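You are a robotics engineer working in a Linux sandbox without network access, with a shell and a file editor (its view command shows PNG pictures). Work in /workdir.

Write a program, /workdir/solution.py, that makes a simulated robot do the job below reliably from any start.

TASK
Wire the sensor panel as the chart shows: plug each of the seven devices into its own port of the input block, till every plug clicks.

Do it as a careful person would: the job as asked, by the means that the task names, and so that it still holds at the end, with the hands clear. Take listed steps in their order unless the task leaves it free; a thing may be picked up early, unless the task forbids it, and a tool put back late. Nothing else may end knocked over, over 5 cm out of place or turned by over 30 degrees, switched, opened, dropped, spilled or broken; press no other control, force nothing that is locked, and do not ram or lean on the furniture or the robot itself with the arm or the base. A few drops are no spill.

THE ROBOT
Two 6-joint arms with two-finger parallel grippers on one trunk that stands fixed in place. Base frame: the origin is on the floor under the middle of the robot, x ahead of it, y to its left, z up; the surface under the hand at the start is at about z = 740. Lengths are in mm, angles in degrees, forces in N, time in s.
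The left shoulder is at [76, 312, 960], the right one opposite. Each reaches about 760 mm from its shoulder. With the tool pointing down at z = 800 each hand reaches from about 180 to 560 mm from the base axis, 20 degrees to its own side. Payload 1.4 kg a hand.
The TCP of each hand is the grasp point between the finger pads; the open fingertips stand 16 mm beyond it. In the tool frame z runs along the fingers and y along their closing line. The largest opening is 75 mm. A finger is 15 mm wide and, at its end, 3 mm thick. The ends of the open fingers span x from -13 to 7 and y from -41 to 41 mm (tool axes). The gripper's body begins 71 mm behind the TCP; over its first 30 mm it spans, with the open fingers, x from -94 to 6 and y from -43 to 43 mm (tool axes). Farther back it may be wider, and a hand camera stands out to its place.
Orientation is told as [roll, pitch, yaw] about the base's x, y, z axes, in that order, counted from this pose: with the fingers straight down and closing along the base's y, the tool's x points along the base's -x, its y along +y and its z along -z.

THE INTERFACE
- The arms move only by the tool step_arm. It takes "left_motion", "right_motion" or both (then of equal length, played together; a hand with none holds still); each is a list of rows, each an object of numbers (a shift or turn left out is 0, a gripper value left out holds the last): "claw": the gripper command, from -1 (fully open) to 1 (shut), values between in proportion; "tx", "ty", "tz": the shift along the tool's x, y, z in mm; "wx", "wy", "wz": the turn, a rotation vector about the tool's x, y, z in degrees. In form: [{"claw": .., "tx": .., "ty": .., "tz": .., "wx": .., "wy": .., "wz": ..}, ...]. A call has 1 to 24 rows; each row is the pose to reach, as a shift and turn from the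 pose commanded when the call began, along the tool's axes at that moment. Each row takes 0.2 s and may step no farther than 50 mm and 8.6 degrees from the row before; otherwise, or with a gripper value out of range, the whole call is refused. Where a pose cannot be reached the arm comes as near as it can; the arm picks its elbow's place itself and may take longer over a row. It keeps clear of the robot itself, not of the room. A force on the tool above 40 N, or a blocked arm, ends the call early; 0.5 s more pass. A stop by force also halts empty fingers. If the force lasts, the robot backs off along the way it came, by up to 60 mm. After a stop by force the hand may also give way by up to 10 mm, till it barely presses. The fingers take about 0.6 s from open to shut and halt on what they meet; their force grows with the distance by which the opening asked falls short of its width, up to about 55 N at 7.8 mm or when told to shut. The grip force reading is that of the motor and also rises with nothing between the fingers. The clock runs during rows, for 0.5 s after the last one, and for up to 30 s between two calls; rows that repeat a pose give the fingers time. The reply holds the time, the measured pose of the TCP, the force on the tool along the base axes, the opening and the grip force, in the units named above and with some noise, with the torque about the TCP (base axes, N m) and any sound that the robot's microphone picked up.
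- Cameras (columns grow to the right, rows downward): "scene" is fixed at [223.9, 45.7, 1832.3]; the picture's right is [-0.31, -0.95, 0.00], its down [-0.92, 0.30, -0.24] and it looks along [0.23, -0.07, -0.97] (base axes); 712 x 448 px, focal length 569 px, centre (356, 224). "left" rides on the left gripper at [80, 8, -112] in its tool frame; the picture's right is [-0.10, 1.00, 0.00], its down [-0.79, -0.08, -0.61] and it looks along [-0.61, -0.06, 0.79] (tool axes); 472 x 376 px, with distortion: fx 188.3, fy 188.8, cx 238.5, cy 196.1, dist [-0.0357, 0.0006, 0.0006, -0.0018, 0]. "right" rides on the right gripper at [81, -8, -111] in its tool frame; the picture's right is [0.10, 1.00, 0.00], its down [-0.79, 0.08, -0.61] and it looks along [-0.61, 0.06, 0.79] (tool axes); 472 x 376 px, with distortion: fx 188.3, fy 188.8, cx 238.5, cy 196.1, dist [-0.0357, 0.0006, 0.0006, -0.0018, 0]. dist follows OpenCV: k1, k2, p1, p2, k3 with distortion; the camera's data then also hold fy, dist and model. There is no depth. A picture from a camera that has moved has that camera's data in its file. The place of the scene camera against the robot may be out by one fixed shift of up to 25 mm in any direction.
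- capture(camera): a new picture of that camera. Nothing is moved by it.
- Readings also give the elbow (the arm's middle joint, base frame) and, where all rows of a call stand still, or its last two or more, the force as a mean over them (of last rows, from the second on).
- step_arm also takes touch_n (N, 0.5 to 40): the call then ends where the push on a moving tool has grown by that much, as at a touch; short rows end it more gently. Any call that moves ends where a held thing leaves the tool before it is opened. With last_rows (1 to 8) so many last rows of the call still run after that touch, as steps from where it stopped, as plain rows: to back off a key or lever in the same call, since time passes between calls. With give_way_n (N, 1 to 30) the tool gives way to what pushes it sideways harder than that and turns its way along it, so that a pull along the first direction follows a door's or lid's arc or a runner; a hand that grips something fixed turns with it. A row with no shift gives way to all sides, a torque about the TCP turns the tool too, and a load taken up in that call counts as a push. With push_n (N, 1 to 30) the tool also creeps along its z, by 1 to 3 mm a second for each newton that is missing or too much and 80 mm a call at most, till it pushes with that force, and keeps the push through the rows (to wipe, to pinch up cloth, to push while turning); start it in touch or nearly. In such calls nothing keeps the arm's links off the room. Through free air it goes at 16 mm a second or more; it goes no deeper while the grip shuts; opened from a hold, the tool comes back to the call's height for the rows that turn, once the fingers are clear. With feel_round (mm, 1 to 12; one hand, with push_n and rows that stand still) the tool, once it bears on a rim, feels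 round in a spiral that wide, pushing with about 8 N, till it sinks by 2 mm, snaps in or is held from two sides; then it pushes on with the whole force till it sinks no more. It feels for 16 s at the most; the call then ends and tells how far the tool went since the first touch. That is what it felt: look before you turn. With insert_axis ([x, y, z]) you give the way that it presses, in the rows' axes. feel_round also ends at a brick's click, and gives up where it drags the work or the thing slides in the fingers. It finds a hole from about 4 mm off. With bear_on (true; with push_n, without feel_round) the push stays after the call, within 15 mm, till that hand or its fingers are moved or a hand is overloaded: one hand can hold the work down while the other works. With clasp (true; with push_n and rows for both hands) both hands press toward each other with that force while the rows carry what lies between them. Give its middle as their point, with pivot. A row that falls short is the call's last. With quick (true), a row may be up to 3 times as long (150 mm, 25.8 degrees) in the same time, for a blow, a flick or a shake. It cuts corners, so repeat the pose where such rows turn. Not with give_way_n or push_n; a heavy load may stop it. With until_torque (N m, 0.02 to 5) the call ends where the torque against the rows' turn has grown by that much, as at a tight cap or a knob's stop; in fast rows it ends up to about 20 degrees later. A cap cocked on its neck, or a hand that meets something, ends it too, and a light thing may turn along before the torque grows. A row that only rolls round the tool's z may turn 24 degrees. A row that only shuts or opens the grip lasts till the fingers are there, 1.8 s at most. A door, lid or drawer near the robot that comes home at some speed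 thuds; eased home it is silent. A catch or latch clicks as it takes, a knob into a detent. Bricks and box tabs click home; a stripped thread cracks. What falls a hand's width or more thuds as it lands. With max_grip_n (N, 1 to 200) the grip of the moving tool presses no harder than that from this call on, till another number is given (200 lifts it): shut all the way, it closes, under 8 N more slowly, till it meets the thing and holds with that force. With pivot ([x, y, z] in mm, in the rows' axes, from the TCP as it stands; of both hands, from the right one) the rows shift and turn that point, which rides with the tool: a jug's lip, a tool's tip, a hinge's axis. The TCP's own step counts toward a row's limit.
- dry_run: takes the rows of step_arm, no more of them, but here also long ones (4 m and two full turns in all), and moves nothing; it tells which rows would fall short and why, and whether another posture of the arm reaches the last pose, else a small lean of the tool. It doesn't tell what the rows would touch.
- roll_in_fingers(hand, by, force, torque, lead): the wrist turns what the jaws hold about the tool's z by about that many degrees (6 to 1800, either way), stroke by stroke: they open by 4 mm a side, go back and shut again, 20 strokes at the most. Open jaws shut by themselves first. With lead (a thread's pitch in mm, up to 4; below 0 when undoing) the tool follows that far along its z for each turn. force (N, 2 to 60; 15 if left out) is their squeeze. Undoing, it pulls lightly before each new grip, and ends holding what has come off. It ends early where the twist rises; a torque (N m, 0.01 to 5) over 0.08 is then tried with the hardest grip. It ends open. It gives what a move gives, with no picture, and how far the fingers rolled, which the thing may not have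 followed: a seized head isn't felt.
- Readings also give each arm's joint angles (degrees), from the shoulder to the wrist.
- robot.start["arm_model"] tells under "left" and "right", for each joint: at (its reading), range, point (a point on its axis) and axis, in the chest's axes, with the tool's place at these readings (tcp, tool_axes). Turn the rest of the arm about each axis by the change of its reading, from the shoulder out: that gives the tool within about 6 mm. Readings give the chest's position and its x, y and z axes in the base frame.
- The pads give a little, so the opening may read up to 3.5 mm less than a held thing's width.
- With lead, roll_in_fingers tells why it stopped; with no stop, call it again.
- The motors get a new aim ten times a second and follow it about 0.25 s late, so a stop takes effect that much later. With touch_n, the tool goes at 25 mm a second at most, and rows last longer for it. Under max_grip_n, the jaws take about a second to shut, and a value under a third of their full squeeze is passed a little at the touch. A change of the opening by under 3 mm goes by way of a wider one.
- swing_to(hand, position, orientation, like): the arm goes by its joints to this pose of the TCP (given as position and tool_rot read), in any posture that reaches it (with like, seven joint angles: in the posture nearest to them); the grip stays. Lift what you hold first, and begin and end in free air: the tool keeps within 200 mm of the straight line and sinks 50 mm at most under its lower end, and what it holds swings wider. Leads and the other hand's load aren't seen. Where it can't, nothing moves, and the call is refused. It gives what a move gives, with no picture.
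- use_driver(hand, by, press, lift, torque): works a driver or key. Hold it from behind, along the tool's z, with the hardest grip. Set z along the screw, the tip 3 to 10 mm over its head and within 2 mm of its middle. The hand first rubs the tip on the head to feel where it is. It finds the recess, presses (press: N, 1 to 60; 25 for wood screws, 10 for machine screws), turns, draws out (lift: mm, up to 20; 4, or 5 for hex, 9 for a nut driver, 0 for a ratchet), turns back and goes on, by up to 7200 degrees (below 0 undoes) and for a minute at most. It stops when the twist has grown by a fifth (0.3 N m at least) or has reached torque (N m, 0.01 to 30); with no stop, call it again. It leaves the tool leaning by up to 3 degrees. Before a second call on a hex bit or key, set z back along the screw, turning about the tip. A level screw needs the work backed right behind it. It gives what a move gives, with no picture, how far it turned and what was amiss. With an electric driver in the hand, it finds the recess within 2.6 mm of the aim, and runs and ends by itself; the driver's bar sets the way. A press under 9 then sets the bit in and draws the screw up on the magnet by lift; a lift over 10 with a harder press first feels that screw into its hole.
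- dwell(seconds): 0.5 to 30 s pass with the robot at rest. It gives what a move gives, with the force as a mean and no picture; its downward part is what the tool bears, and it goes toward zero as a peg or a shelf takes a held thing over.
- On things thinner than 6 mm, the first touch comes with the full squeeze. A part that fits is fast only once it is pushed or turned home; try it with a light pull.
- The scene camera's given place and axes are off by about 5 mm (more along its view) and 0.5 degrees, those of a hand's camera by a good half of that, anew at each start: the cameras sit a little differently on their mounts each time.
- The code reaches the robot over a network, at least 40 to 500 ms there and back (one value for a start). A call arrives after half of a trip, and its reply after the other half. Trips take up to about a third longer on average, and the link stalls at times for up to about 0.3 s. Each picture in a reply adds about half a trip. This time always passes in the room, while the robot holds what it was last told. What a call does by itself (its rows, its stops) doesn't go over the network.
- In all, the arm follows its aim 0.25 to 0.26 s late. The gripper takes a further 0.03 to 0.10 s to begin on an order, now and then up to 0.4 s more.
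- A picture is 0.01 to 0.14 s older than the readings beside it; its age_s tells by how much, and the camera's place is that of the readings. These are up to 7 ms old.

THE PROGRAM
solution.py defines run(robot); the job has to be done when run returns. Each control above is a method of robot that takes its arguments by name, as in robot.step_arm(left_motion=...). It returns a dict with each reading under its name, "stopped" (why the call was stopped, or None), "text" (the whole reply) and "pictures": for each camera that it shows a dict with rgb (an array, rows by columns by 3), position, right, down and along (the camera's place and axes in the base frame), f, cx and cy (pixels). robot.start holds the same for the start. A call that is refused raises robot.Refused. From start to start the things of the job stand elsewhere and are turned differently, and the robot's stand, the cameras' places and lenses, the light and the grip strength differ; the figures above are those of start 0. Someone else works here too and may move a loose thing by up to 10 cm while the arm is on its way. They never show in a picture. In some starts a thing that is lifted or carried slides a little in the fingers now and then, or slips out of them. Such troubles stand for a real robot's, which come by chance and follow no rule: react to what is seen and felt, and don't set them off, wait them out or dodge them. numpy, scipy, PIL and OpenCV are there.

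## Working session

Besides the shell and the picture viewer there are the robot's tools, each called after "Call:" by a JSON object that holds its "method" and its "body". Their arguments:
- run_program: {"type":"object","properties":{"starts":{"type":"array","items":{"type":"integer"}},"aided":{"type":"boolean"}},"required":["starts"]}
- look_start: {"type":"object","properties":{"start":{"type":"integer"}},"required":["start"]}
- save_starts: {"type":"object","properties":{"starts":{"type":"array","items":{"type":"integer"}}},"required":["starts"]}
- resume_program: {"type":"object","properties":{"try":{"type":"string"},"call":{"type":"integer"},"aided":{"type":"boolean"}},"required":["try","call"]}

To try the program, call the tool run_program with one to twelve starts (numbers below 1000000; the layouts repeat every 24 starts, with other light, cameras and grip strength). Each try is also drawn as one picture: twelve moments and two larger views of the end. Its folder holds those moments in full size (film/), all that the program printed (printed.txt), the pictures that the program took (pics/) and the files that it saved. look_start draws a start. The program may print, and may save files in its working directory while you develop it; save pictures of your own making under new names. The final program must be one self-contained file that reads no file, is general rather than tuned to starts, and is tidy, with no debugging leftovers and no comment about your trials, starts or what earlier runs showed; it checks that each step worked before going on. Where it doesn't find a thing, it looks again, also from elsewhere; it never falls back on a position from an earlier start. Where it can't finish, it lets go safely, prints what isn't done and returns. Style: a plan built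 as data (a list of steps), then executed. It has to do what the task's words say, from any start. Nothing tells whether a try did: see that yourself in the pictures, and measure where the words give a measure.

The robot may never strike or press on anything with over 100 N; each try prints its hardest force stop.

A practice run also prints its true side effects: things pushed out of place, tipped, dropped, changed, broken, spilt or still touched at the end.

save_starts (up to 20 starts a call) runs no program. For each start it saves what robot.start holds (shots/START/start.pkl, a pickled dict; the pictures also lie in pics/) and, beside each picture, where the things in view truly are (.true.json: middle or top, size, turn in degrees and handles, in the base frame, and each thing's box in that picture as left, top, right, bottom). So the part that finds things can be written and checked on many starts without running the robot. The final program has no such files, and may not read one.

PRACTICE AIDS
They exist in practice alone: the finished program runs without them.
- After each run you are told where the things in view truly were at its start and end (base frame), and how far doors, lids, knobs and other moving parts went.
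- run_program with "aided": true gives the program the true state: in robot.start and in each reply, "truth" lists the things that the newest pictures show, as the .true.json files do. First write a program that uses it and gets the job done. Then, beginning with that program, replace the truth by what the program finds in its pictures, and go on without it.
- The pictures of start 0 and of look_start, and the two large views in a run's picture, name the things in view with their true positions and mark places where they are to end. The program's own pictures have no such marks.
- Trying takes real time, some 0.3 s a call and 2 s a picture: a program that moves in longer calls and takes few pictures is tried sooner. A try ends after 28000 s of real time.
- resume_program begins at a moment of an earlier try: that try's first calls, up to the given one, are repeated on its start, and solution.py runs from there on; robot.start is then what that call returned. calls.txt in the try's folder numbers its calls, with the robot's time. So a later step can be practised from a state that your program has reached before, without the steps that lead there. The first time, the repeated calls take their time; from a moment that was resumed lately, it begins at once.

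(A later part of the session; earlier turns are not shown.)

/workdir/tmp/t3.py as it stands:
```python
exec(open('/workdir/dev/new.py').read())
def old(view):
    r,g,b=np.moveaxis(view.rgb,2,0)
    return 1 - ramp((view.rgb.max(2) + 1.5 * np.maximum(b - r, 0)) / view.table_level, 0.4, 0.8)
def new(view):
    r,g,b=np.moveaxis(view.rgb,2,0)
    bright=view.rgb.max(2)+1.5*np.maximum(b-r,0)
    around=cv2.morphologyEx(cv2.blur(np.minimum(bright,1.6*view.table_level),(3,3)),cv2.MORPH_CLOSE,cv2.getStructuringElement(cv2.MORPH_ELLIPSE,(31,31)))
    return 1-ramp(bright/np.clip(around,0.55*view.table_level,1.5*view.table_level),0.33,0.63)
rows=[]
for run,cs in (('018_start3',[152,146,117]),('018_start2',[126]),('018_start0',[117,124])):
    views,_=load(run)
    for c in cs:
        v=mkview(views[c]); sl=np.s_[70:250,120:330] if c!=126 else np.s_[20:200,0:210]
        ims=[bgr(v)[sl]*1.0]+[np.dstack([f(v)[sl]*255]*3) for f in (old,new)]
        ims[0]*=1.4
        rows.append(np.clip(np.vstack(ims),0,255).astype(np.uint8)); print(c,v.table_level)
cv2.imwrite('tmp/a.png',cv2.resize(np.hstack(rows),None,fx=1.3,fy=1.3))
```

```bash
cd /workdir && cat src/g_arm.py src/h_bench.py
```

```text
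class Arm:
    """One arm. Its readings are off by degrees, so each picture of the panel teaches a model of where it truly is.

    Poses that go in and out of this class are true ones, in the panel's frame.
    """

    LINK_MASS = np.array([1.5, 1.0, 0.45, 0.35, 0.8])
    YIELD = np.degrees(1 / np.array([80, 80, 80, 40, 10, 10]))      # degrees per N m
    MOST_LEAD = 120.0       # an aim that is farther from the hand counts as a blocked arm
    BEAM_FRONT, BEAM_Z = 174.0, 850.0       # the beam that carries the arms, in the base frame
    IDLE_FRICTION = np.array([0.42, 0.33, 0.38, 0.68, 0.72, 0.78])      # degrees by which an unloaded joint trails its aim
    # Prior spread of the model: the panel's place; each joint's offset, flex under load and play; the camera's mount.
    SPREAD = np.r_[25, 25, 8, 0.008, 0.008, 0.08, np.radians([1, 1.5, 1.5, 3, 3, 3]), np.radians([0.01, 0.15, 0.3, 0.8, 0.8, 0.01]),
                   np.radians([0.15] * 6), [1.5] * 3, [0.005] * 3]

    def __init__(self, robot, side):
        self.robot, self.side, self.sign = robot, side, 1 if side == 'left' else -1
        self.chain = Chain(robot.start, side)
        self.base = pose(np.eye(3), [-AHEAD, 0, -TABLE_Z])      # the robot's base in the panel's frame
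        self.model, self.sightings, self.drift = np.zeros(len(self.SPREAD)), [], np.zeros(6)
        self.sag, self.stickiness = np.zeros(6), np.ones(6)
        self.table_level = 120.0
        self.aim, self.aim_is_sure, self.clicked = None, False, False
        self.take(robot.start)
        self.rest = np.array([0.0, 20, 115, 60, 90, 0])
        self.told_mount = self.mount = inv(self.reading) @ View(robot.start['pictures'][side]).told

    def take(self, reply):
        turn = Rotation.from_euler('xyz', reply[self.side + '_tool_rot'], degrees=True).as_matrix()
        self.reading = pose(turn @ DOWN_POSE, reply[self.side + '_position'])
        self.aim = self.reading if self.aim is None else self.aim
        self.gap = reply[self.side + '_finger_gap']
        self.joints = list(reply[self.side + '_joint angles'])
        self.q = self.chain.solve(self.reading, np.array(self.joints)[Chain.JOINTS], 0)[0]
        self.trail = self.chain.solve(self.aim, self.q, 0)[0] - self.q

    # ---- where the hand truly is

    def load(self, q):
        """Rough torque of the arm's weight on each joint."""
        F, P, A = self.chain.forward(q)
        lever = np.array([(P[1] + P[2]) / 2, (P[2] + P[3]) / 2, (P[3] + P[4]) / 2, P[4], 0.7 * P[5] + 0.3 * F[:3, 3]]) - P[:, None]
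        reach = lever[..., 0] * A[:, None, 1] - lever[..., 1] * A[:, None, 0]
        return np.triu(reach, -1) @ self.LINK_MASS * 9.81e-3

    def camera(self, q, play, with_jacobian=False):
        m, load = self.model, self.load(q)
        F, P, A = self.chain.forward(q + np.degrees(m[6:12] + m[12:18] * load + m[18:24] * play))
        B = nudged(np.eye(4), m[:6]) @ self.base
        C = B @ F @ self.mount @ nudged(np.eye(4), m[24:])
        if not with_jacobian:
            return C
        A, R, eye, zero = A @ B[:3, :3].T, C[:3, :3], np.eye(3), np.zeros((3, 3))
        joints = np.vstack([np.cross(A, C[:3, 3] - placed(B, P)).T, A.T])
        return C, np.hstack([np.block([[eye, np.cross(eye, C[:3, 3] - m[:3]).T], [zero, eye]]),
                             joints, joints * load, joints * play, np.block([[R, zero], [zero, R]])])

    def learn(self, T, information):
        covariance = 0.4 * np.linalg.inv(information + 1e-6 * np.eye(6)) + np.diag([0.5] * 3 + [0.003] * 3) ** 2
        self.sightings.append((self.q, self.play(), T, np.linalg.inv(covariance)))
        for _ in range(4 if len(self.sightings) < 4 else 1):
            H = np.diag(self.SPREAD ** -2.0)
            g = -H @ self.model
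            for q, play, seen, weight in self.sightings[:8] + self.sightings[8:][-60:]:
                C, J = self.camera(q, play, True)
                error = difference(C, seen)
                weight = weight / (1 + (len(self.sightings) > 3) * (error @ weight @ error) / 25)
                H, g = H + J.T @ weight @ J, g + J.T @ weight @ error
            self.model = self.model + np.linalg.solve(H, g)

    def play(self):
        return np.clip(self.trail / 0.5, -1, 1)

    def tool(self, q=None):
        camera = self.camera(self.q, self.play()) if q is None else self.camera(q, np.zeros(6))
        return nudged(camera, self.drift) @ inv(self.mount)

    def joints_for(self, T, q=None, margin=4.0):
        """Joint readings that put the tool at T, or None."""
        q = self.q if q is None else q
        for allowed in (30, 5, 1):
            q, miss = self.chain.solve(self.chain.forward(q)[0] @ inv(self.tool(q)) @ T, q, margin)
            if miss > allowed:
                return None
        return q if self.room(q) > min(0, self.room(self.q) - 1) else None

    def room(self, q):
        """How far elbow and wrist are from the table's side, where a wall may be, and the hand from the beam and the upper arm."""
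        F, P, _ = self.chain.forward(q)
        wall = TABLE_HALF_WIDTH - (np.abs(placed(self.base, P[2:])[:, 1]) + [60, 47, 47, 47]).max()
        balls = hand_balls(0)[hand_balls(0)[:, 3] > 0]
        points, upper_arm = placed(F, balls[:, :3]), unit(P[2] - P[1])
        beam = np.hypot(np.maximum(points[:, 0] - self.BEAM_FRONT, 0), np.maximum(np.abs(points[:, 2] - self.BEAM_Z) - 17, 0))
        link = np.linalg.norm(points - P[1] - np.maximum((points - P[1]) @ upper_arm, 0)[:, None] * upper_arm, axis=1) - 47
        return min(wall, (np.minimum(beam, link) - balls[:, 3]).min())

    # ---- looking

    def snapshot(self):
        view = View(self.robot.capture(camera=self.side)['pictures'][self.side])
        view.blind = view.cover(hand_silhouette(self.gap), 2, self.mount)
        view.table_level = self.table_level = view.table_level or self.table_level
        q = self.chain.solve(view.told @ inv(self.told_mount), self.q, 0)[0]
        self.q, self.trail = q, self.trail + self.q - q
        return view

    def look(self, without=()):
        """A picture with the true pose of its camera; `without` names sockets that are plugged."""
        view = self.snapshot()
        expected = self.camera(self.q, self.play())
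        if len(self.sightings) < 4:
            T, share, information = lock_on_panel(view, expected, without)
        else:
            spread = (3, 0.015) if len(self.sightings) < 8 else (1.2, 0.005)
            T, share, information = PANEL.track(view, expected, [5, 4, 3, 2, 2], spread, without)
            if 0 < share < 0.5:
                wider = PANEL.track(view, expected, [12, 10, 8, 6, 4, 3, 2, 2], (6, 0.03), without)
                T, share, information = wider if wider[1] > share + 0.15 else (T, share, information)
        view.locked, self.drift = share > (0.6 if len(self.sightings) < 4 else 0.42), np.zeros(6)
        if view.locked:
            self.learn(T, information)
            self.drift = difference(self.camera(self.q, self.play()), T)
        view.T = nudged(self.camera(self.q, self.play()), self.drift)
        note(f'look {self.side} share {share:.2f} surprise', difference(expected, T) * [1, 1, 1, 57.3, 57.3, 57.3]); keep(self, view) #DEV
        return view

    def find_fingers(self, views):
        """Corrects the camera's mount from pictures of the open fingers. Tells whether they were seen."""
        outline, fits = finger_outline(self.gap), []
        for view in views:
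            view.blind = np.zeros_like(view.blind)
            fits.append(outline.track(view, self.told_mount, [9, 8, 6, 5, 4, 3, 2, 2], (3, 0.004)))
        offsets = [difference(self.told_mount, T) for T, share, _ in fits if share > 0.6]
        note('fingers', [(round(f[1], 2), difference(self.told_mount, f[0])[:3]) for f in fits]) #DEV
        if offsets:
            self.mount = nudged(self.told_mount, np.median(offsets, 0))
        return bool(offsets)

    # ---- moving

    def confirm_aim(self):
        """Rows count from the robot's commanded pose, which no reading tells. A swing to where the hand is sets it."""
        angles = Rotation.from_matrix(self.reading[:3, :3] @ DOWN_POSE).as_euler('xyz', degrees=True)
        try:
            reply = self.robot.swing_to(hand=self.side, position=self.reading[:3, 3].tolist(), orientation=angles.tolist(), like=self.joints)
        except self.robot.Refused as why:
            note('swing refused', why) #DEV
            return
        self.aim, self.aim_is_sure = self.reading, not reply['stopped']
        self.take(reply)

    def send(self, aims, gap=None, **options):
        """Plays the aims (poses as the robot reads them), split into rows of allowed length. Returns the last reply."""
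        poses = [self.aim]
        for aim in aims:
            last, (mm, degrees) = poses[-1], apart(poses[-1], aim)
            parts = math.ceil(max(mm / 48, degrees / 8.3, 1e-6))
            poses += [between(last, aim, (i + 1) / parts) for i in range(parts)]
        for first in range(1, len(poses), 24):
            part = poses[first:first + 24]
            rows = [dict(zip(('tx', 'ty', 'tz', 'wx', 'wy', 'wz'), np.r_[D[:3, 3], np.degrees(rotvec(D[:3, :3]))].round(4).tolist()))
                    for D in inv(self.aim) @ np.array(part)]
            if gap is not None:
                rows = [{**row, 'claw': float(np.clip(1 - 2 * gap / MAX_GAP, -1, 1))} for row in rows]
            reply = self.robot.step_arm(**{self.side + '_motion': rows}, **options)
            reply['cut'] = bool(reply['stopped']) or 'out of reach' in reply['text']
            self.aim, self.aim_is_sure = (None, False) if reply['cut'] else (part[-1], self.aim_is_sure)
            self.take(reply)
            self.clicked = self.clicked or 'snap' in reply['text']
            if reply['cut']:
                break
        return reply

    def friction(self, q, torque=0.0):
        """Degrees by which each joint trails a moving aim."""
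        return self.stickiness * (self.IDLE_FRICTION + 0.16 * self.YIELD * np.abs(self.load(q) + torque))

    def aim_at(self, q):
        return self.chain.forward(np.clip(q + self.sag, self.chain.low + 1, self.chain.high - 1))[0]

    def follow(self, path, gap=None, speed=1.0, free=True, pressing=None, **options):
        """Goes through the joint waypoints, each joint's aim leading by its friction.

        `free`: it ends in free air. `pressing`: a point of the tool and the force that it is to keep up.
        """
        if not self.aim_is_sure:
            self.confirm_aim()
        aims, before = [], self.q
        for q in path:
            step = q - before
            mm, degrees = apart(self.chain.forward(before)[0], self.chain.forward(q)[0])
            count = max(1, math.ceil(max(mm / 42, degrees / 7.5, np.abs(step).max() / 9) / speed))
            way = np.clip(step / 0.12, -1, 1)
            lead = way * self.friction(q) + (0 if pressing is None else self.bend(q, *pressing))
            aims += [self.aim_at(before + share * step + lead) for share in np.arange(1, count + 1) / count]
            before = q
        reply = self.send(aims + aims[-1:], gap, **options)
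        miss = np.clip(before - self.q, -1, 1)
        note('  follow', int(free), 'miss', before - self.q, 'way', way.round(), 'sag', self.sag, 'stick', self.stickiness, 'q', self.q.round(), 'F', reply[self.side + '_ft_force']); _dump(('move', dict(call=_DEV['calls'], side=self.side, free=free, cut=reply['cut'], q=self.q, goal=before, way=way, step=step, trail=self.trail, load=self.load(self.q), F=reply[self.side + '_ft_force']))) #DEV
        if free and not reply['cut']:
            self.sag = np.clip(0.9 * self.sag + 0.45 * miss, -1.5, 1.5)
            self.stickiness = np.clip(self.stickiness + 0.08 * miss * way, 0.6, 1.6)
        return reply

    def bend(self, q, point, force):
        """How far the joints' aims must lead for a `point` of the tool to press with this force: the joints are springs."""
        F, origins, axes = self.chain.forward(q)
        return self.YIELD * (np.cross(axes, placed(F, point) - origins) @ (self.base[:3, :3].T @ force)) / 1000

    def leaning(self, T, point, force):
        """The aim that holds the tool at T while its `point` presses with this force."""
        q = self.joints_for(T, margin=1.0)
        q = self.q if q is None else q
        aims = (self.aim_at(q + share * self.bend(q, point, force)) for share in np.arange(1, 0, -0.04))
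        return next((aim for aim in aims if apart(aim, self.reading)[0] < self.MOST_LEAD), self.aim)

    def ease_to(self, aim, rows, **options):
        return self.send([between(self.aim, aim, share) for share in np.arange(1, rows + 1) / rows] + [aim] * 2, **options)

    def relax(self):
        return self.ease_to(self.aim_at(self.q), 3)

    def straight(self, A, B, q):
        """Joint waypoints along the straight line from A to B, or None."""
        path = []
        for T in glide(A, B, 40, 15):
            q = self.joints_for(T, q, margin=2.5)
            if q is None:
                return None
            path.append(q)
        return path

    def line(self, T, **options):
        """Goes straight to T. Tells whether the move ran to its end."""
        path = self.straight(self.tool(), T, self.q)
        if path is None: note('line unreachable') #DEV
        return path is not None and not self.follow(path, **options)['cut']

    def grip(self, gap, **options):
        return self.send([self.aim] * 3, gap, **options)


# ---------------------------------------------------------------- what stands in the way

SEATED_DEPTH, TETHER = 11.0, 240.0


def colour_of(socket):
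    return {**DEVICES, **PORTS}[socket][2]


def standing(socket):
    return Plug(colour_of(socket), SOCKETS[socket] - SEATED_DEPTH * UP, -UP)


def arch(a, b):
    """The likely course of a cable from plug a to plug b."""
    s = np.linspace(0, 1, 40)[:, None]
    ends = a.at(PLUG_LENGTH), b.at(PLUG_LENGTH)
    curves = [(1 - s) ** 3 * ends[0] + 3 * (1 - s) ** 2 * s * (ends[0] - pull * a.axis) + 3 * (1 - s) * s ** 2 * (ends[1] - pull * b.axis)
              + s ** 3 * ends[1] for pull in range(20, 200, 15)]
    return min(curves, key=lambda curve: abs(np.linalg.norm(np.diff(curve, axis=0), axis=1).sum() - CABLE_LENGTH))


class Bench:
    """The table as last seen: the panel, the plugs and cables, and tall things such as the chart."""

    CELL = 4.0
    XS, YS = np.arange(-320, 400, CELL), np.arange(-600, 601, CELL)
    CELLS = grid(XS, YS, [0]).reshape(len(XS), len(YS), 3)
    ON_PANEL = (np.abs(CELLS[..., :2]) < np.add(PLATE, 12)).all(2)

    def __init__(self):
        self.plugged = []
        self.arches = {}
        self.loose = {1: [], -1: []}
        self.failed_grips = []
        self.seen_bare = np.zeros(self.ON_PANEL.shape, bool)
        self.note_table([])
        self.arrange()

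    def note_table(self, views):
        """Whatever is beyond the panel and has never shown the table's blue counts as a tall thing."""
        for view in views:
            uv = view.project(self.CELLS)
            self.seen_bare |= (sample(view.channel['yellow'], uv) < view.table_tone / 2) & view.shows(uv)
        bare = cv2.morphologyEx(self.seen_bare.astype(np.uint8), cv2.MORPH_OPEN, np.ones((2, 2)), borderValue=0)
        self.top = cv2.morphologyEx(bare | self.ON_PANEL, cv2.MORPH_CLOSE, np.ones((9, 9))) > 0
        tall = (~self.top & (self.CELLS[..., 0] > PLATE[0] + 45)).astype(np.uint8)
        self.from_tall = self.CELL * (cv2.distanceTransform(1 - tall, cv2.DIST_L2, 5) - cv2.distanceTransform(tall, cv2.DIST_L2, 5))
        self.from_edge = self.CELL * cv2.distanceTransform((self.top & ~self.ON_PANEL).astype(np.uint8), cv2.DIST_L2, 5)

    def lookup(self, plan, points):
        return sample(plan, (points[..., 1::-1] - [self.YS[0], self.XS[0]]) / self.CELL)

    def arrange(self, but=None):
        """Gathers the obstacles, leaving out one plug and its cable."""
        def tree(parts):
            return cKDTree(np.vstack([[0, 0, -500], *parts]))
        backs, loose = np.arange(6, 50, 5.0), [plug for plug in self.loose[1] + self.loose[-1] if plug is not but]
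        cables = np.vstack([[0, 0, -500], *[plug.cable for plug in loose], *self.arches.values()])
        if but is not None:
            cables = cables[cdist(cables, but.cable[:22]).min(1) > 7]
        self.fixed = tree([standing(socket).at(backs) for socket in self.plugged] + [centre - 7 * UP for centre in [*SOCKETS.values(), CAP]])
        self.movable, self.bendable = tree([plug.at(backs) for plug in loose]), tree([cables])

    def lift(self, plug):
        """Forgets a plug that the hand has taken, with the rest of its lead."""
        for side, plugs in self.loose.items():
            self.loose[side] = [other for other in plugs if other is not plug and np.linalg.norm(other.at(PLUG_LENGTH) - plug.cable[-1]) > 8]
        self.arrange()

    def room(self, poses, balls):
        """For each pose of these balls: their distance from fixed things, from loose plugs and from cables (up to 20 mm)."""
        poses, nearest = np.array(poses), np.full((3, len(poses)), 20.0)
        for radius in np.unique(balls[:, 3]):
            some = balls[balls[:, 3] == radius, :3]
            points = (some @ poses[:, :3, :3].transpose(0, 2, 1) + poses[:, None, :3, 3]).reshape(-1, 3)
            fingertip = np.tile((some[:, 2] > 0) & (radius == 0), len(poses))      # these may graze
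            fixed, movable, bendable = (tree.query(points, distance_upper_bound=radius + 29)[0] for tree in (self.fixed, self.movable, self.bendable))
            from_tall = self.lookup(self.from_tall, points)
            fixed = np.min([np.minimum(points[:, 2], PANEL.distance(points)) + 6 * fingertip, fixed - 8.5 + 3 * fingertip,
                            np.maximum(from_tall, (points[:, 2] - 70 + 2 * from_tall) / 2.2) - 6, TABLE_HALF_WIDTH - np.abs(points[:, 1])], 0)
            distances = np.array([fixed, movable - 8, bendable - CABLE_RADIUS]) - radius
            nearest = np.minimum(nearest, distances.reshape(3, len(poses), -1).min(2))
        return nearest.T

    def crowding(self, poses, balls, margins):
        """For each pose a cost that grows as the balls come nearer than the margins; about 10 at a touch."""
        short = np.maximum(1 - self.room(poses, balls) / margins, 0)
        return (np.minimum(short, [99, 2, 1.5]) ** 2) @ [16.0, 5.0, 1.5]
```

```bash
cd /workdir && cat src/i_planning.py dev/devtools.py dev/sum.py build.py
```

```text
# ---------------------------------------------------------------- choosing grips and ways

OPEN_GAP, NARROW_GAP, HOLD_GAP, RELEASE_GAP = 32.0, 24.0, 14.0, 28.0
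GRIP_BACK, LOW_SLOPE = 34.0, 60.0       # the best grip: pads so far behind the tip, fingers so steep to the plug
PUSH_LEAN = 57.0        # a plug that leans more in the fingers is turned to this, lest the camera meet the panel
LIGHT_GRIP, TOUCH, PUSH = 1.0, 4.0, 24.0        # forces
ABOVE_PLUG, ABOVE_SOCKET = 45.0, 22.0
HANG_RADIUS, HANG_HEIGHT = 250.0, 345.0      # of a lead's free end about the socket of its other end


@dataclass
class Grip:
    plug: Plug              # for a grip on the cable: a plug in line with the cable at that place
    back: float             # how far behind the plug's tip the pads are
    tool: np.ndarray
    gap: float = OPEN_GAP
    cost: float = 0.0
    way: object = None #DEV


def moved(plug, T):
    return Plug(plug.colour, placed(T, plug.tip), T[:3, :3] @ plug.axis, plug.score)


def laden_balls(held):
    backs = np.arange(5, PLUG_LENGTH, 8)
    return np.vstack([hand_balls(HOLD_GAP), np.c_[held.at(backs), plug_radius(backs) - 3]])


def grip_on(plug, back, lean, roll, skew, gap):
    """`lean` lies between fingers and plug, with the camera on the nose's side; `roll` is about the plug, `skew` across it."""
    closing = rot(plug.axis, roll) @ unit(np.cross(plug.axis, UP))
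    over = np.cross(closing, plug.axis)
    c, s = math.cos(math.radians(lean)), math.sin(math.radians(lean))
    R = rot(over, skew) @ np.stack([s * plug.axis + c * over, closing, c * plug.axis - s * over], 1)
    fingertips = hand_balls(gap)[hand_balls(gap)[:, 2] > 12, :3]
    lowest = plug.at(back)[2] + ((fingertips - PAD) @ R[2]).min()
    return Grip(plug, back, pose(R, plug.at(back) - min(lowest, 2.5) * over - R @ PAD), gap, (min(lowest, 0) / 1.5) ** 2)


def lean_of(held):
    """The angle between the fingers and the held plug; below zero if the camera is on the cable's side."""
    return math.degrees(math.atan2(held.axis[0], held.axis[2]))


def back_of(held):
    """How far behind the held plug's tip the pads are."""
    return (held.tip - PAD) @ held.axis


def swivelled(held, lean):
    """The held plug, turned between the pads."""
    axis = rot([0, 1, 0], lean) @ UP
    return Plug(held.colour, held.at(back_of(held)) + back_of(held) * axis, axis)


def fits_socket(held):
    """Whether the pads are on the plug's body, and the fingers at an angle that leaves them room at a socket."""
    return BODY_FROM + 4 < back_of(held) < BODY_TO + 3 and 35 < lean_of(held) < 82


def low_grips(plug):
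    """Grips that leave the hand clear of the panel when the plug points down."""
    for slope, roll, skew, gap in grid(SLOPES, [0, -8, 8], [0, -10, 10], [OPEN_GAP, NARROW_GAP]):
        lean = slope + rise_of(plug.axis)
        if 45 < lean < 80:
            grip = grip_on(plug, GRIP_BACK, lean, roll, skew, gap)
            grip.cost += (max(lean - PUSH_LEAN, 0) / 7) ** 2 + (roll / 7) ** 2 + (skew / 7) ** 2 + 2 * (gap < OPEN_GAP) + (rise_of(plug.axis) / 20) ** 2
            grip.way = np.array([lean, roll, skew, gap]).round() #DEV
            yield grip


def top_grips(plug, back=GRIP_BACK, gaps=(OPEN_GAP, NARROW_GAP, 20.0), turned=0, cost=12.0):
    """Grips from above. They need little room, but serve only to lay the plug elsewhere."""
    for slope, roll, skew, gap in grid([70, 85, 100, 120], [0, -15, 15, -35, 35], [0, -20, 20], gaps):
        grip = grip_on(plug, back, slope + rise_of(plug.axis) * (-1 if turned else 1), roll, turned + skew, gap)
        grip.cost += cost + ((slope - 80) / 22) ** 2 + (roll / 12) ** 2 + (skew / 14) ** 2 + (OPEN_GAP - gap) / 5
        grip.way = np.array([slope, roll, turned + skew, gap, back]).round() #DEV
        yield grip


def turned_grips(plug):
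    """Grips from above for a plug that points away from the robot."""
    return top_grips(plug, turned=180, cost=15.0)


def cable_grips(plug):
    for i, turned in itertools.product(range(2, min(len(plug.cable) - 2, 20), 3), (0, 180)):
        back, axis = PLUG_LENGTH + CABLE_STEP * i, unit(plug.cable[i - 2] - plug.cable[i + 2])
        if abs(axis[2]) < 0.85:
            yield from top_grips(Plug(plug.colour, plug.cable[i] + back * axis, axis), back, [NARROW_GAP], turned, 24 + i / 2)


def best_grip(arm, bench, grips, limit):
    """The cheapest of these grips that the arm reaches and that costs less than the limit, or None."""
    grips, best = [grip for grip in grips if grip.cost < limit], None
    for gap in {grip.gap for grip in grips}:
        some = [grip for grip in grips if grip.gap == gap]
        costs = np.max([bench.crowding([shifted(grip.tool, height * UP) for grip in some], hand_balls(opening), [5, 6, 4])
                        for height, opening in ((0, gap), (0, HOLD_GAP + 4), (20, gap))], 0)
        for grip, cost in zip(some, costs):
            grip.cost += cost + 6 * sum(math.exp(-np.hypot(*np.divide(apart(T, grip.tool), [12, 20])) ** 2) for T in bench.failed_grips)
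    for grip in sorted(grips, key=lambda grip: grip.cost)[:70]:
        if grip.cost > limit:
            break
        q = arm.joints_for(grip.tool, arm.rest)
        if q is not None:
            grip.cost += (max(60 - q[2], 0) / 12) ** 2
            if grip.cost < limit and arm.joints_for(shifted(grip.tool, ABOVE_PLUG * UP), q) is not None:
                best, limit = grip, grip.cost
    return best


def spots_on_table(arm, socket, twists=(42,), reaches=(130,)):
    """Where a plug might be laid: middles, headings and costs. If `socket` holds the lead's other end, the cable comes
    down at `reaches` from it and goes on from there, turned by `twists`."""
    if socket is None:
        x, y, pointing = grid(np.arange(-110, 120, 32), np.arange(230, 331, 33), [225, 255, 285]).T
        return np.c_[x, arm.sign * y, 0 * x], arm.sign * pointing, ((pointing - 270) / 60) ** 2
    bearing, twist, reach = grid(np.arange(39, 160, 6), twists, reaches).T
    pointing = arm.sign * (bearing + twist)
    middles = SOCKETS[socket] + reach[:, None] * heading(arm.sign * bearing) + 61 * heading(pointing)
    return middles, pointing, ((bearing - 87) / 35) ** 2 + ((twist - 30) / 60) ** 2 + np.abs(reach - 125) / 20


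def free_places(arm, bench, held, spots, ways):
    """(cost, plug) for those spots where the table is free, cheapest first. `ways` (slope, skew) are grips that need room."""
    middles, pointing, costs = spots
    middles, axes = middles * [1, 1, 0] + REST_HEIGHT * UP, heading(pointing)
    spine = middles[:, None] + np.array([-20, 0, 25, 50])[:, None] * axes[:, None]
    for spare, weight in ((bench.lookup(bench.from_edge, spine) - 10, 12), (bench.movable.query(spine)[0] - 12, 12), (bench.bendable.query(spine)[0], 4)):
        costs = costs + weight * np.maximum(1 - spare.min(1) / 30, 0) ** 2
    plugs = [Plug(held.colour, middle + GRIP_BACK * axis, axis) for middle, axis in zip(middles, axes)]
    tools = [[grip_on(plug, GRIP_BACK, slope, 0, skew, OPEN_GAP).tool for plug in plugs] for slope, skew in ways]
    costs = costs + np.max([bench.crowding(poses, hand_balls(NARROW_GAP), [12, 16, 4]) for poses in tools], 0)
    places = []
    for index in np.argsort(costs):
        q = arm.joints_for(tools[0][index], arm.rest, margin=6.0)
        if q is not None and all(arm.joints_for(shifted(poses[index], 30 * UP), q, margin=6.0) is not None for poses in tools):
            places.append((costs[index] + (max(65 - q[2], 0) / 12) ** 2, plugs[index]))
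        if len(places) == 25 or len(places) > 10 and costs[index] > min(places, key=lambda place: place[0])[0] + 6:
            break
    return sorted(places, key=lambda place: place[0])


def nearest_place(arm, held, places):
    now = moved(held, arm.tool())
    cost, plug = min(places, key=lambda place: place[0] + np.linalg.norm(place[1].tip - now.tip) / 100, default=(0, None))
    if plug: note('place', plug.at(33).round(), round(bearing_of(plug.axis)), round(cost, 1)) #DEV
    return plug


def lay_down_pose(arm, bench, held, socket=None):
    """The tool's pose that puts the held plug where it can be taken from above, or None."""
    lean, back = lean_of(held), back_of(held)
    slope, skew = float(np.clip(lean % 180, 75, 100)), 180 * (lean < 0)
    plug = nearest_place(arm, held, free_places(arm, bench, held, spots_on_table(arm, socket), [(slope, skew), (70, 0)]))
    if plug is None:
        return None
    poses = [shifted(grip_on(plug, back, slope, 0, skew, OPEN_GAP).tool, height * UP) for height in (2, 10, 20, 35, 50)]
    return next((T for T in poses if bench.room([T], hand_balls(OPEN_GAP))[0, 0] > 2 and arm.joints_for(T, arm.rest) is not None), None)


def hang_pose(arm, bench, held, socket):
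    """The tool's pose that lets the lead's free end dangle beyond the place where it is to lie, or None."""
    for cost, plug in free_places(arm, bench, held, spots_on_table(arm, socket), [(70, 0)]):
        for radius, give in itertools.product((HANG_RADIUS, HANG_RADIUS - 45), (0, -20, -40, -60)):
            over = SOCKETS[socket] + radius * unit((plug.at(GRIP_BACK) - SOCKETS[socket]) * [1, 1, 0])
            R = upright(held, -10 * arm.sign, over, give)[:3, :3]
            tail = over * [1, 1, 0] + [-25 + 0.3 * give, 0, HANG_HEIGHT]
            T = pose(R, tail - R @ held.at(PLUG_LENGTH))
            q = arm.joints_for(T, arm.rest, margin=12.0)
            sunk = None if q is None else arm.joints_for(shifted(T, -75 * UP), q, margin=8.0)
            if sunk is not None and min(arm.room(q), arm.room(sunk)) > 18:
                note('hang for', plug.at(33).round(), round(cost, 1), 'radius', radius, 'give', give, q.round()) #DEV
                return T
    return None


def upright(held, yaw, tip, give=0.0):
    """The tool's pose that points the held plug down at `tip`; `give` lowers the camera's side by so many degrees."""
    R = tool_axes(yaw, 60)
    R = rot(R[:, 1], -give) @ Rotation.align_vectors([-UP], [R @ held.axis])[0].as_matrix() @ R
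    return pose(R, tip - R @ held.tip)


def backed_off(T, yaw):
    return shifted(T, 15 * UP - 35 * heading(yaw))


def approaches(arm, bench, held, socket):
    """The ways (yaw, give) in which the hand can set the held plug into the socket and push it home, cheapest first."""
    mouth, seat, choices = SOCKETS[socket], standing(socket).tip, []
    turned = held if lean_of(held) < PUSH_LEAN + 5 else swivelled(held, PUSH_LEAN)
    gives = np.array([0.0] if turned is held else [0.0, -3, -6, -9, -12])
    for yaw in np.arange(-110, 111, 5.0):
        costs = bench.crowding([upright(held, yaw, mouth - 5 * UP, give) for give in gives], hand_balls(HOLD_GAP), [11, 9, 14]) + (gives / 5) ** 2
        give = gives[costs.argmin()]
        hover, pushed = upright(held, yaw, mouth + ABOVE_SOCKET * UP, give), upright(turned, yaw, seat, give=3)
        q = arm.joints_for(pushed, arm.rest, margin=5.0)
        if q is not None and all(arm.joints_for(T, q) is not None for T in (hover, shifted(hover, -28 * UP))):
            leaving = [upright(turned, yaw, seat), backed_off(upright(turned, yaw, seat), yaw)]
            cost = costs.min() + bench.crowding([hover, pushed], hand_balls(HOLD_GAP), [9, 9, 14]).sum()
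            cost += bench.crowding(leaving, hand_balls(RELEASE_GAP), [6, 6, 8]).max()
            cost += (max(18 - arm.room(q + arm.bend(q, turned.tip, -PUSH * UP)), 0) / 5) ** 2
            choices.append((cost + ((yaw + 20 * arm.sign) / 60) ** 2, yaw, give))
    note('yaws', [(int(y), int(g), round(c, 1)) for c, y, g in sorted(choices)[:6]]) #DEV
    return [choice[1:] for choice in sorted(choices)]


def route(arm, bench, goal, balls, strain=None):
    """Joint waypoints to the goal: straight, or by way of a place over each end. `strain` prices the pull on a cable."""
    def leg(A, B):
        poses = glide(A, B, 22, 10)
        cost = bench.crowding(poses, balls, [14, 12, 16]) + (0 if strain is None else np.array([strain(T) for T in poses]))
        return apart(A, B)[0] / 60 + cost.sum()

    def ways_out(T):
        back = unit(np.cross(UP, T[:3, 1]))
        places = [shifted(T, height * UP + aside) for height in (0, 40, 85, 130, 175) if T[2, 3] + height < 290 or not height
                  for aside in (np.zeros(3), 60 * back, [-70, 0, 0], [-140, 0, 0])]
        return [(leg(T, place), place) for place in places if arm.joints_for(place, arm.rest) is not None] or [(0, T)]

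    def walk(stops):
        path = [arm.q]
        for A, B in zip(stops, stops[1:]):
            part = arm.straight(A, B, path[-1])
            if part is None:
                return None
            path += part
        return path[1:]

    start = arm.tool()
    best_cost, best = leg(start, goal), walk([start, goal])
    if best and best_cost < apart(start, goal)[0] / 60 + 1.5:
        return best
    best_cost = best_cost if best else math.inf
    pairs = [(a + b, apart(A, B)[0] / 60, A, B) for (a, A), (b, B) in itertools.product(ways_out(start), ways_out(goal))]
    for ends, length, A, B in sorted(pairs, key=lambda pair: pair[0] + pair[1])[:150]:
        if ends + length > best_cost:
            break
        cost = ends + leg(A, B)
        path = walk([start, A, B, goal]) if cost < best_cost - 0.3 else None
        if path:
            best_cost, best = cost, path
    note('route cost', round(best_cost, 1), 'length', round(apart(start, goal)[0] / 60, 1)) #DEV
    return best


import pickle as _pickle, time as _time, traceback as _traceback
np.set_printoptions(precision=1, suppress=True, linewidth=250, legacy='1.25')
_DEV = {'calls': 0, 't': 0, 'trace': None}


def note(*a):
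    if _DEV['trace'] is None:
        _DEV['trace'] = open('trace.txt', 'w')
    text = ' '.join(np.array2string(x, precision=2 if np.abs(x).max() <= 1 else 1) if isinstance(x, np.ndarray) else str(x) for x in a).replace('array', '')
    print(f"#{_DEV['calls']} t{_DEV['t']:.0f} c{_time.process_time():.0f}", text, file=_DEV['trace'], flush=True)


def _dump(item):
    with open('views.pkl', 'ab') as f:
        _pickle.dump(item, f)


def keep(arm, view):
    view.call = _DEV['calls']
    _dump(('view', dict(call=view.call, side=arm.side, rgb=view.rgb.astype(np.uint8), T=view.T, focus=view.focus, centre=view.centre, dist=view.distortion,
                        state={k: v for k, v in vars(arm).items() if k not in ('robot', 'chain', 'sightings')}, gap=arm.gap, mount=arm.mount, locked=view.locked, level=view.table_level, base=arm.base, told=view.told, q=arm.q)))


def keep_scene(job, arm):
    b = job.bench
    _dump(('scene', dict(call=_DEV['calls'], side=arm.side, views=[v.call for v in job.views], plugs=[(p.colour, p.tip, p.axis, p.score) for p in b.loose[arm.sign]],
                         cables=[p.cable for p in b.loose[arm.sign]], plugged=list(b.plugged), arches=dict(b.arches), top=b.top, bare=b.seen_bare,
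                         arm={k: v for k, v in vars(arm).items() if k not in ('robot', 'chain')}, chain=vars(arm.chain))))


CALL_LIMIT = 1000


class _Enough(Exception):
    pass


class _Spy:
    def __init__(self, robot):
        self._robot, self.start, self.Refused = robot, robot.start, robot.Refused

    def __getattr__(self, name):
        def call(**kw):
            if _DEV['calls'] > CALL_LIMIT:
                raise _Enough()
            r = getattr(self._robot, name)(**kw)
            _DEV['calls'] += 1
            _DEV['last'] = r
            _DEV['t'] = r.get('t', _DEV['t'])
            if name != 'capture':
                side = 'left' if 'left_motion' in kw or kw.get('hand') == 'left' else 'right'
                extra = [l for l in r['text'].split('\n') if not l.startswith(('left_', 'right_', 'chest', 't:', 'left joints', 'right joints', 'stops so far'))]
                options = {k: v for k, v in kw.items() if 'motion' not in k and k not in ('insert_axis', 'like', 'position', 'orientation')}
                if extra or options:
                    note('  call', name, side, 'F', r[side + '_ft_force'], 'gap', r[side + '_finger_gap'], options or '', [e[:150] for e in extra])
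            return r
        return call


_run = run


def run(robot):
    try:
        _run(_Spy(robot))
    except _Enough:
        note('CALL LIMIT')
        print('call limit')
    except Exception:
        note(_traceback.format_exc())
        raise


def restore(robot, run, call):
    """Job state as it was at about this call of an earlier run."""
    import glob
    f, scenes, views = open(glob.glob(f'/workdir/runs/{run}/views.pkl')[0], 'rb'), [], []
    while True:
        try:
            kind, d = _pickle.load(f)
        except Exception:
            break
        if d['call'] <= call and kind != 'move':
            (scenes if kind == 'scene' else views).append(d)
    job = Job.__new__(Job)
    job.arms, job.bench, job.views = {}, Bench(), []
    for sc in scenes:
        arm = Arm.__new__(Arm)
        vars(arm).update(sc['arm'])
        arm.chain = Chain.__new__(Chain)
        vars(arm.chain).update(sc['chain'])
        for v in views:
            if v['side'] == arm.side and 'state' in v:
                vars(arm).update(v['state'])
        arm.robot, arm.aim, arm.aim_is_sure = robot, None, False
        arm.take(robot.start)
        job.arms[arm.side] = arm
        b = job.bench
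        b.plugged, b.arches, b.seen_bare = list(sc['plugged']), dict(sc['arches']), sc['bare']
        b.loose[arm.sign] = [Plug(*p, c) for p, c in zip(sc['plugs'], sc['cables'])]
    job.bench.note_table([])
    job.bench.arrange()
    _DEV['calls'] = call
    return job


def true_plug(arm, near):
    """The true plug nearest to this point of the panel frame."""
    near = placed(inv(arm.base), near)
    plugs = [t for t in _DEV['last'].get('truth', []) if t['name'].endswith('plug')]
    if not plugs:
        return None
    t = min(plugs, key=lambda t: np.linalg.norm(near - t['centre']))
    return t['centre'], 'tilt', t['tilt'], 'yaw', t['yaw'], t['foot_top_z']


cv2.setNumThreads(1)


def truth(name, arm, held, picture=False):
    if 'truth' not in arm.robot.start:
        return
    if picture:
        keep_quiet = arm.robot.capture(camera=arm.side)
    mine = moved(held, arm.tool())
    near = placed(inv(arm.base), mine.at(26.5))
    plugs = [t for t in _DEV['last'].get('truth', []) if t['name'].endswith('plug')]
    if plugs:
        t = min(plugs, key=lambda t: np.linalg.norm(near - t['centre']))
        note('TRUTH', repr((name, arm.side, mine.at(26.5).round(1).tolist(), mine.axis.round(3).tolist(), arm.tool()[:3, 1].round(3).tolist(), t['centre'], t['tilt'], t['yaw'], t['foot_top_z'])))


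def watch(name, job, arm):
    if 'truth' not in arm.robot.start or job.bench.plugged and job.bench.plugged[-1] in DEVICES:
        return
    r = arm.robot.capture(camera='scene')
    now = [(*placed(arm.base, t['centre']).round().astype(int).tolist(), int(t['yaw']), int(t['tilt'])) for t in r['truth'] if t['name'].endswith('plug')]
    old = _DEV.get('plugs', [])
    note('WATCH', name, [p for p in now if not old or min(np.linalg.norm(np.subtract(p[:3], o[:3])) for o in old) > 6])
    _DEV['plugs'] = now
# sum.py RUNPREFIX [only bad] : one line per attempt
import sys,re,glob
def nums(s): return [float(x) for x in re.findall(r'-?\d+\.?\d*(?:e-?\d+)?',s)]
for d in sorted(glob.glob(f'/workdir/runs/{sys.argv[1]}*')):
    print('==',d.split('/')[-1]); line=''; step=''; last=None; rep=0; hs=0; first=True
    def flush(end):
        global line,last,rep
        out=f'{step} {line}{end}'
        if not line and out==last: return
        last=out; print(out.replace('-0 ','0 ').replace('-0,','0,').replace('-0)','0)').replace('/-0/','/0/')); line=''
    for l in open(d+'/trace.txt'):
        m=re.match(r'#(\d+) t\d+ c\d+ +(.*)',l)
        if not m: continue
        c,t=m.groups()
        if t.startswith('=== STEP'):
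            if line: flush('OK')
            step=re.findall(r"'([^']*)'",t); step=step[0] if step else ''
        elif t.startswith('SETBACK'): flush('!! '+t[8+len(step)+1:])
        elif t.startswith('NO CLICK'): flush('NC')
        elif t.startswith('chosen'): line+=f'#{c} g'+re.sub(r'[\s.]+',' ',t[6:]).replace('[ ','[').replace(' ]',']').strip()+' '; first=True
        elif t.startswith('at grip'): line+=f'z{nums(t)[-1]:.0f}'
        elif t.startswith('regrip from'): line+=f'R#{c} '; first=True
        elif t.startswith('held back'): n=nums(t); line+=f'b{n[0]:.0f}d{n[1]:.0f}s{n[2]:.0f} '; hs=0
        elif t.startswith('hold gap'):
            n=nums(t); hs+=1
            if hs<2 or abs(n[1])>3: line+=f'h{n[0]:.0f}/{n[1]:.0f} '
        elif t.startswith('before'):
            y=nums(t[t.index('yaw'):]); line+=(f'y{y[0]:.0f}#{c}' if first else ''); first=False
        elif t.startswith('lowered'): n=nums(t); line+=f'({n[0]:.0f},{n[1]:.0f},{n[2]:.0f})'
        elif t.startswith('pressed'): line+='C' if t.endswith('True') else 'p'
        elif t.startswith('pulled'): line+=f'^{nums(t)[0]:.0f} '
        elif 'leant' in t or 'stopped in' in t: line+=f'<STOP#{c}>'
    if line: flush('OK')
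import glob,sys,re
src=''.join(open(f).read() for f in sorted(glob.glob('/workdir/src/*.py')))
if 'final' in sys.argv:
    src=''.join(l for l in src.splitlines(True) if not l.rstrip().endswith('#DEV'))
else:
    src+=open('/workdir/dev/devtools.py').read()
    for a in sys.argv[1:]:
        src+='\n'+(open(a).read() if a.endswith('.py') else a)+'\n'
compile(src,'solution.py','exec')
open('/workdir/solution.py','w').write(src)
print(len(src.splitlines()),'lines')
```

```bash
cd /workdir && cp -r src tmp/src_027 && python3 build.py "CALL_LIMIT=230" "SLOPES=[72,77]" && cat dev/t3.py
```

```text
1777 lines
# t3.py RUN from to : trace with the truth lines put as errors
exec(open('/workdir/dev/tru.py').read().split("if __name__")[0])
run,a,b=sys.argv[1],int(sys.argv[2]),int(sys.argv[3]); ex=sys.argv[4] if len(sys.argv)>4 else 'look |follow|route cost|yaws|WATCH|survey|ties|choices|refit|settle|hang for|call step'
R=iter(rows(run)); line=''
for l in open(f'/workdir/runs/{run}/trace.txt'):
    m=re.match(r'#(\d+) t\d+ c\d+ +(.*)',l)
    if not m: continue
    c,t=int(m.group(1)),m.group(2)
    if t.startswith('TRUTH'):
        r=next(R); t=f"<{r['name']} e {r['e'][0]:.1f},{r['e'][1]:.1f},{r['e'][2]:.1f} t{r['tilt']:.0f} m{r['mytilt']:.0f}>" if np.abs(r['e']).max()<30 else '<>'
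        if a<=c<=b: line+=' '+t
        continue
    if a<=c<=b and not re.search(ex,t):
        if line: print(line)
        line=f'#{c} '+re.sub(r'  +',' ',t).replace('[ ','[')[:170]
print(line)
```

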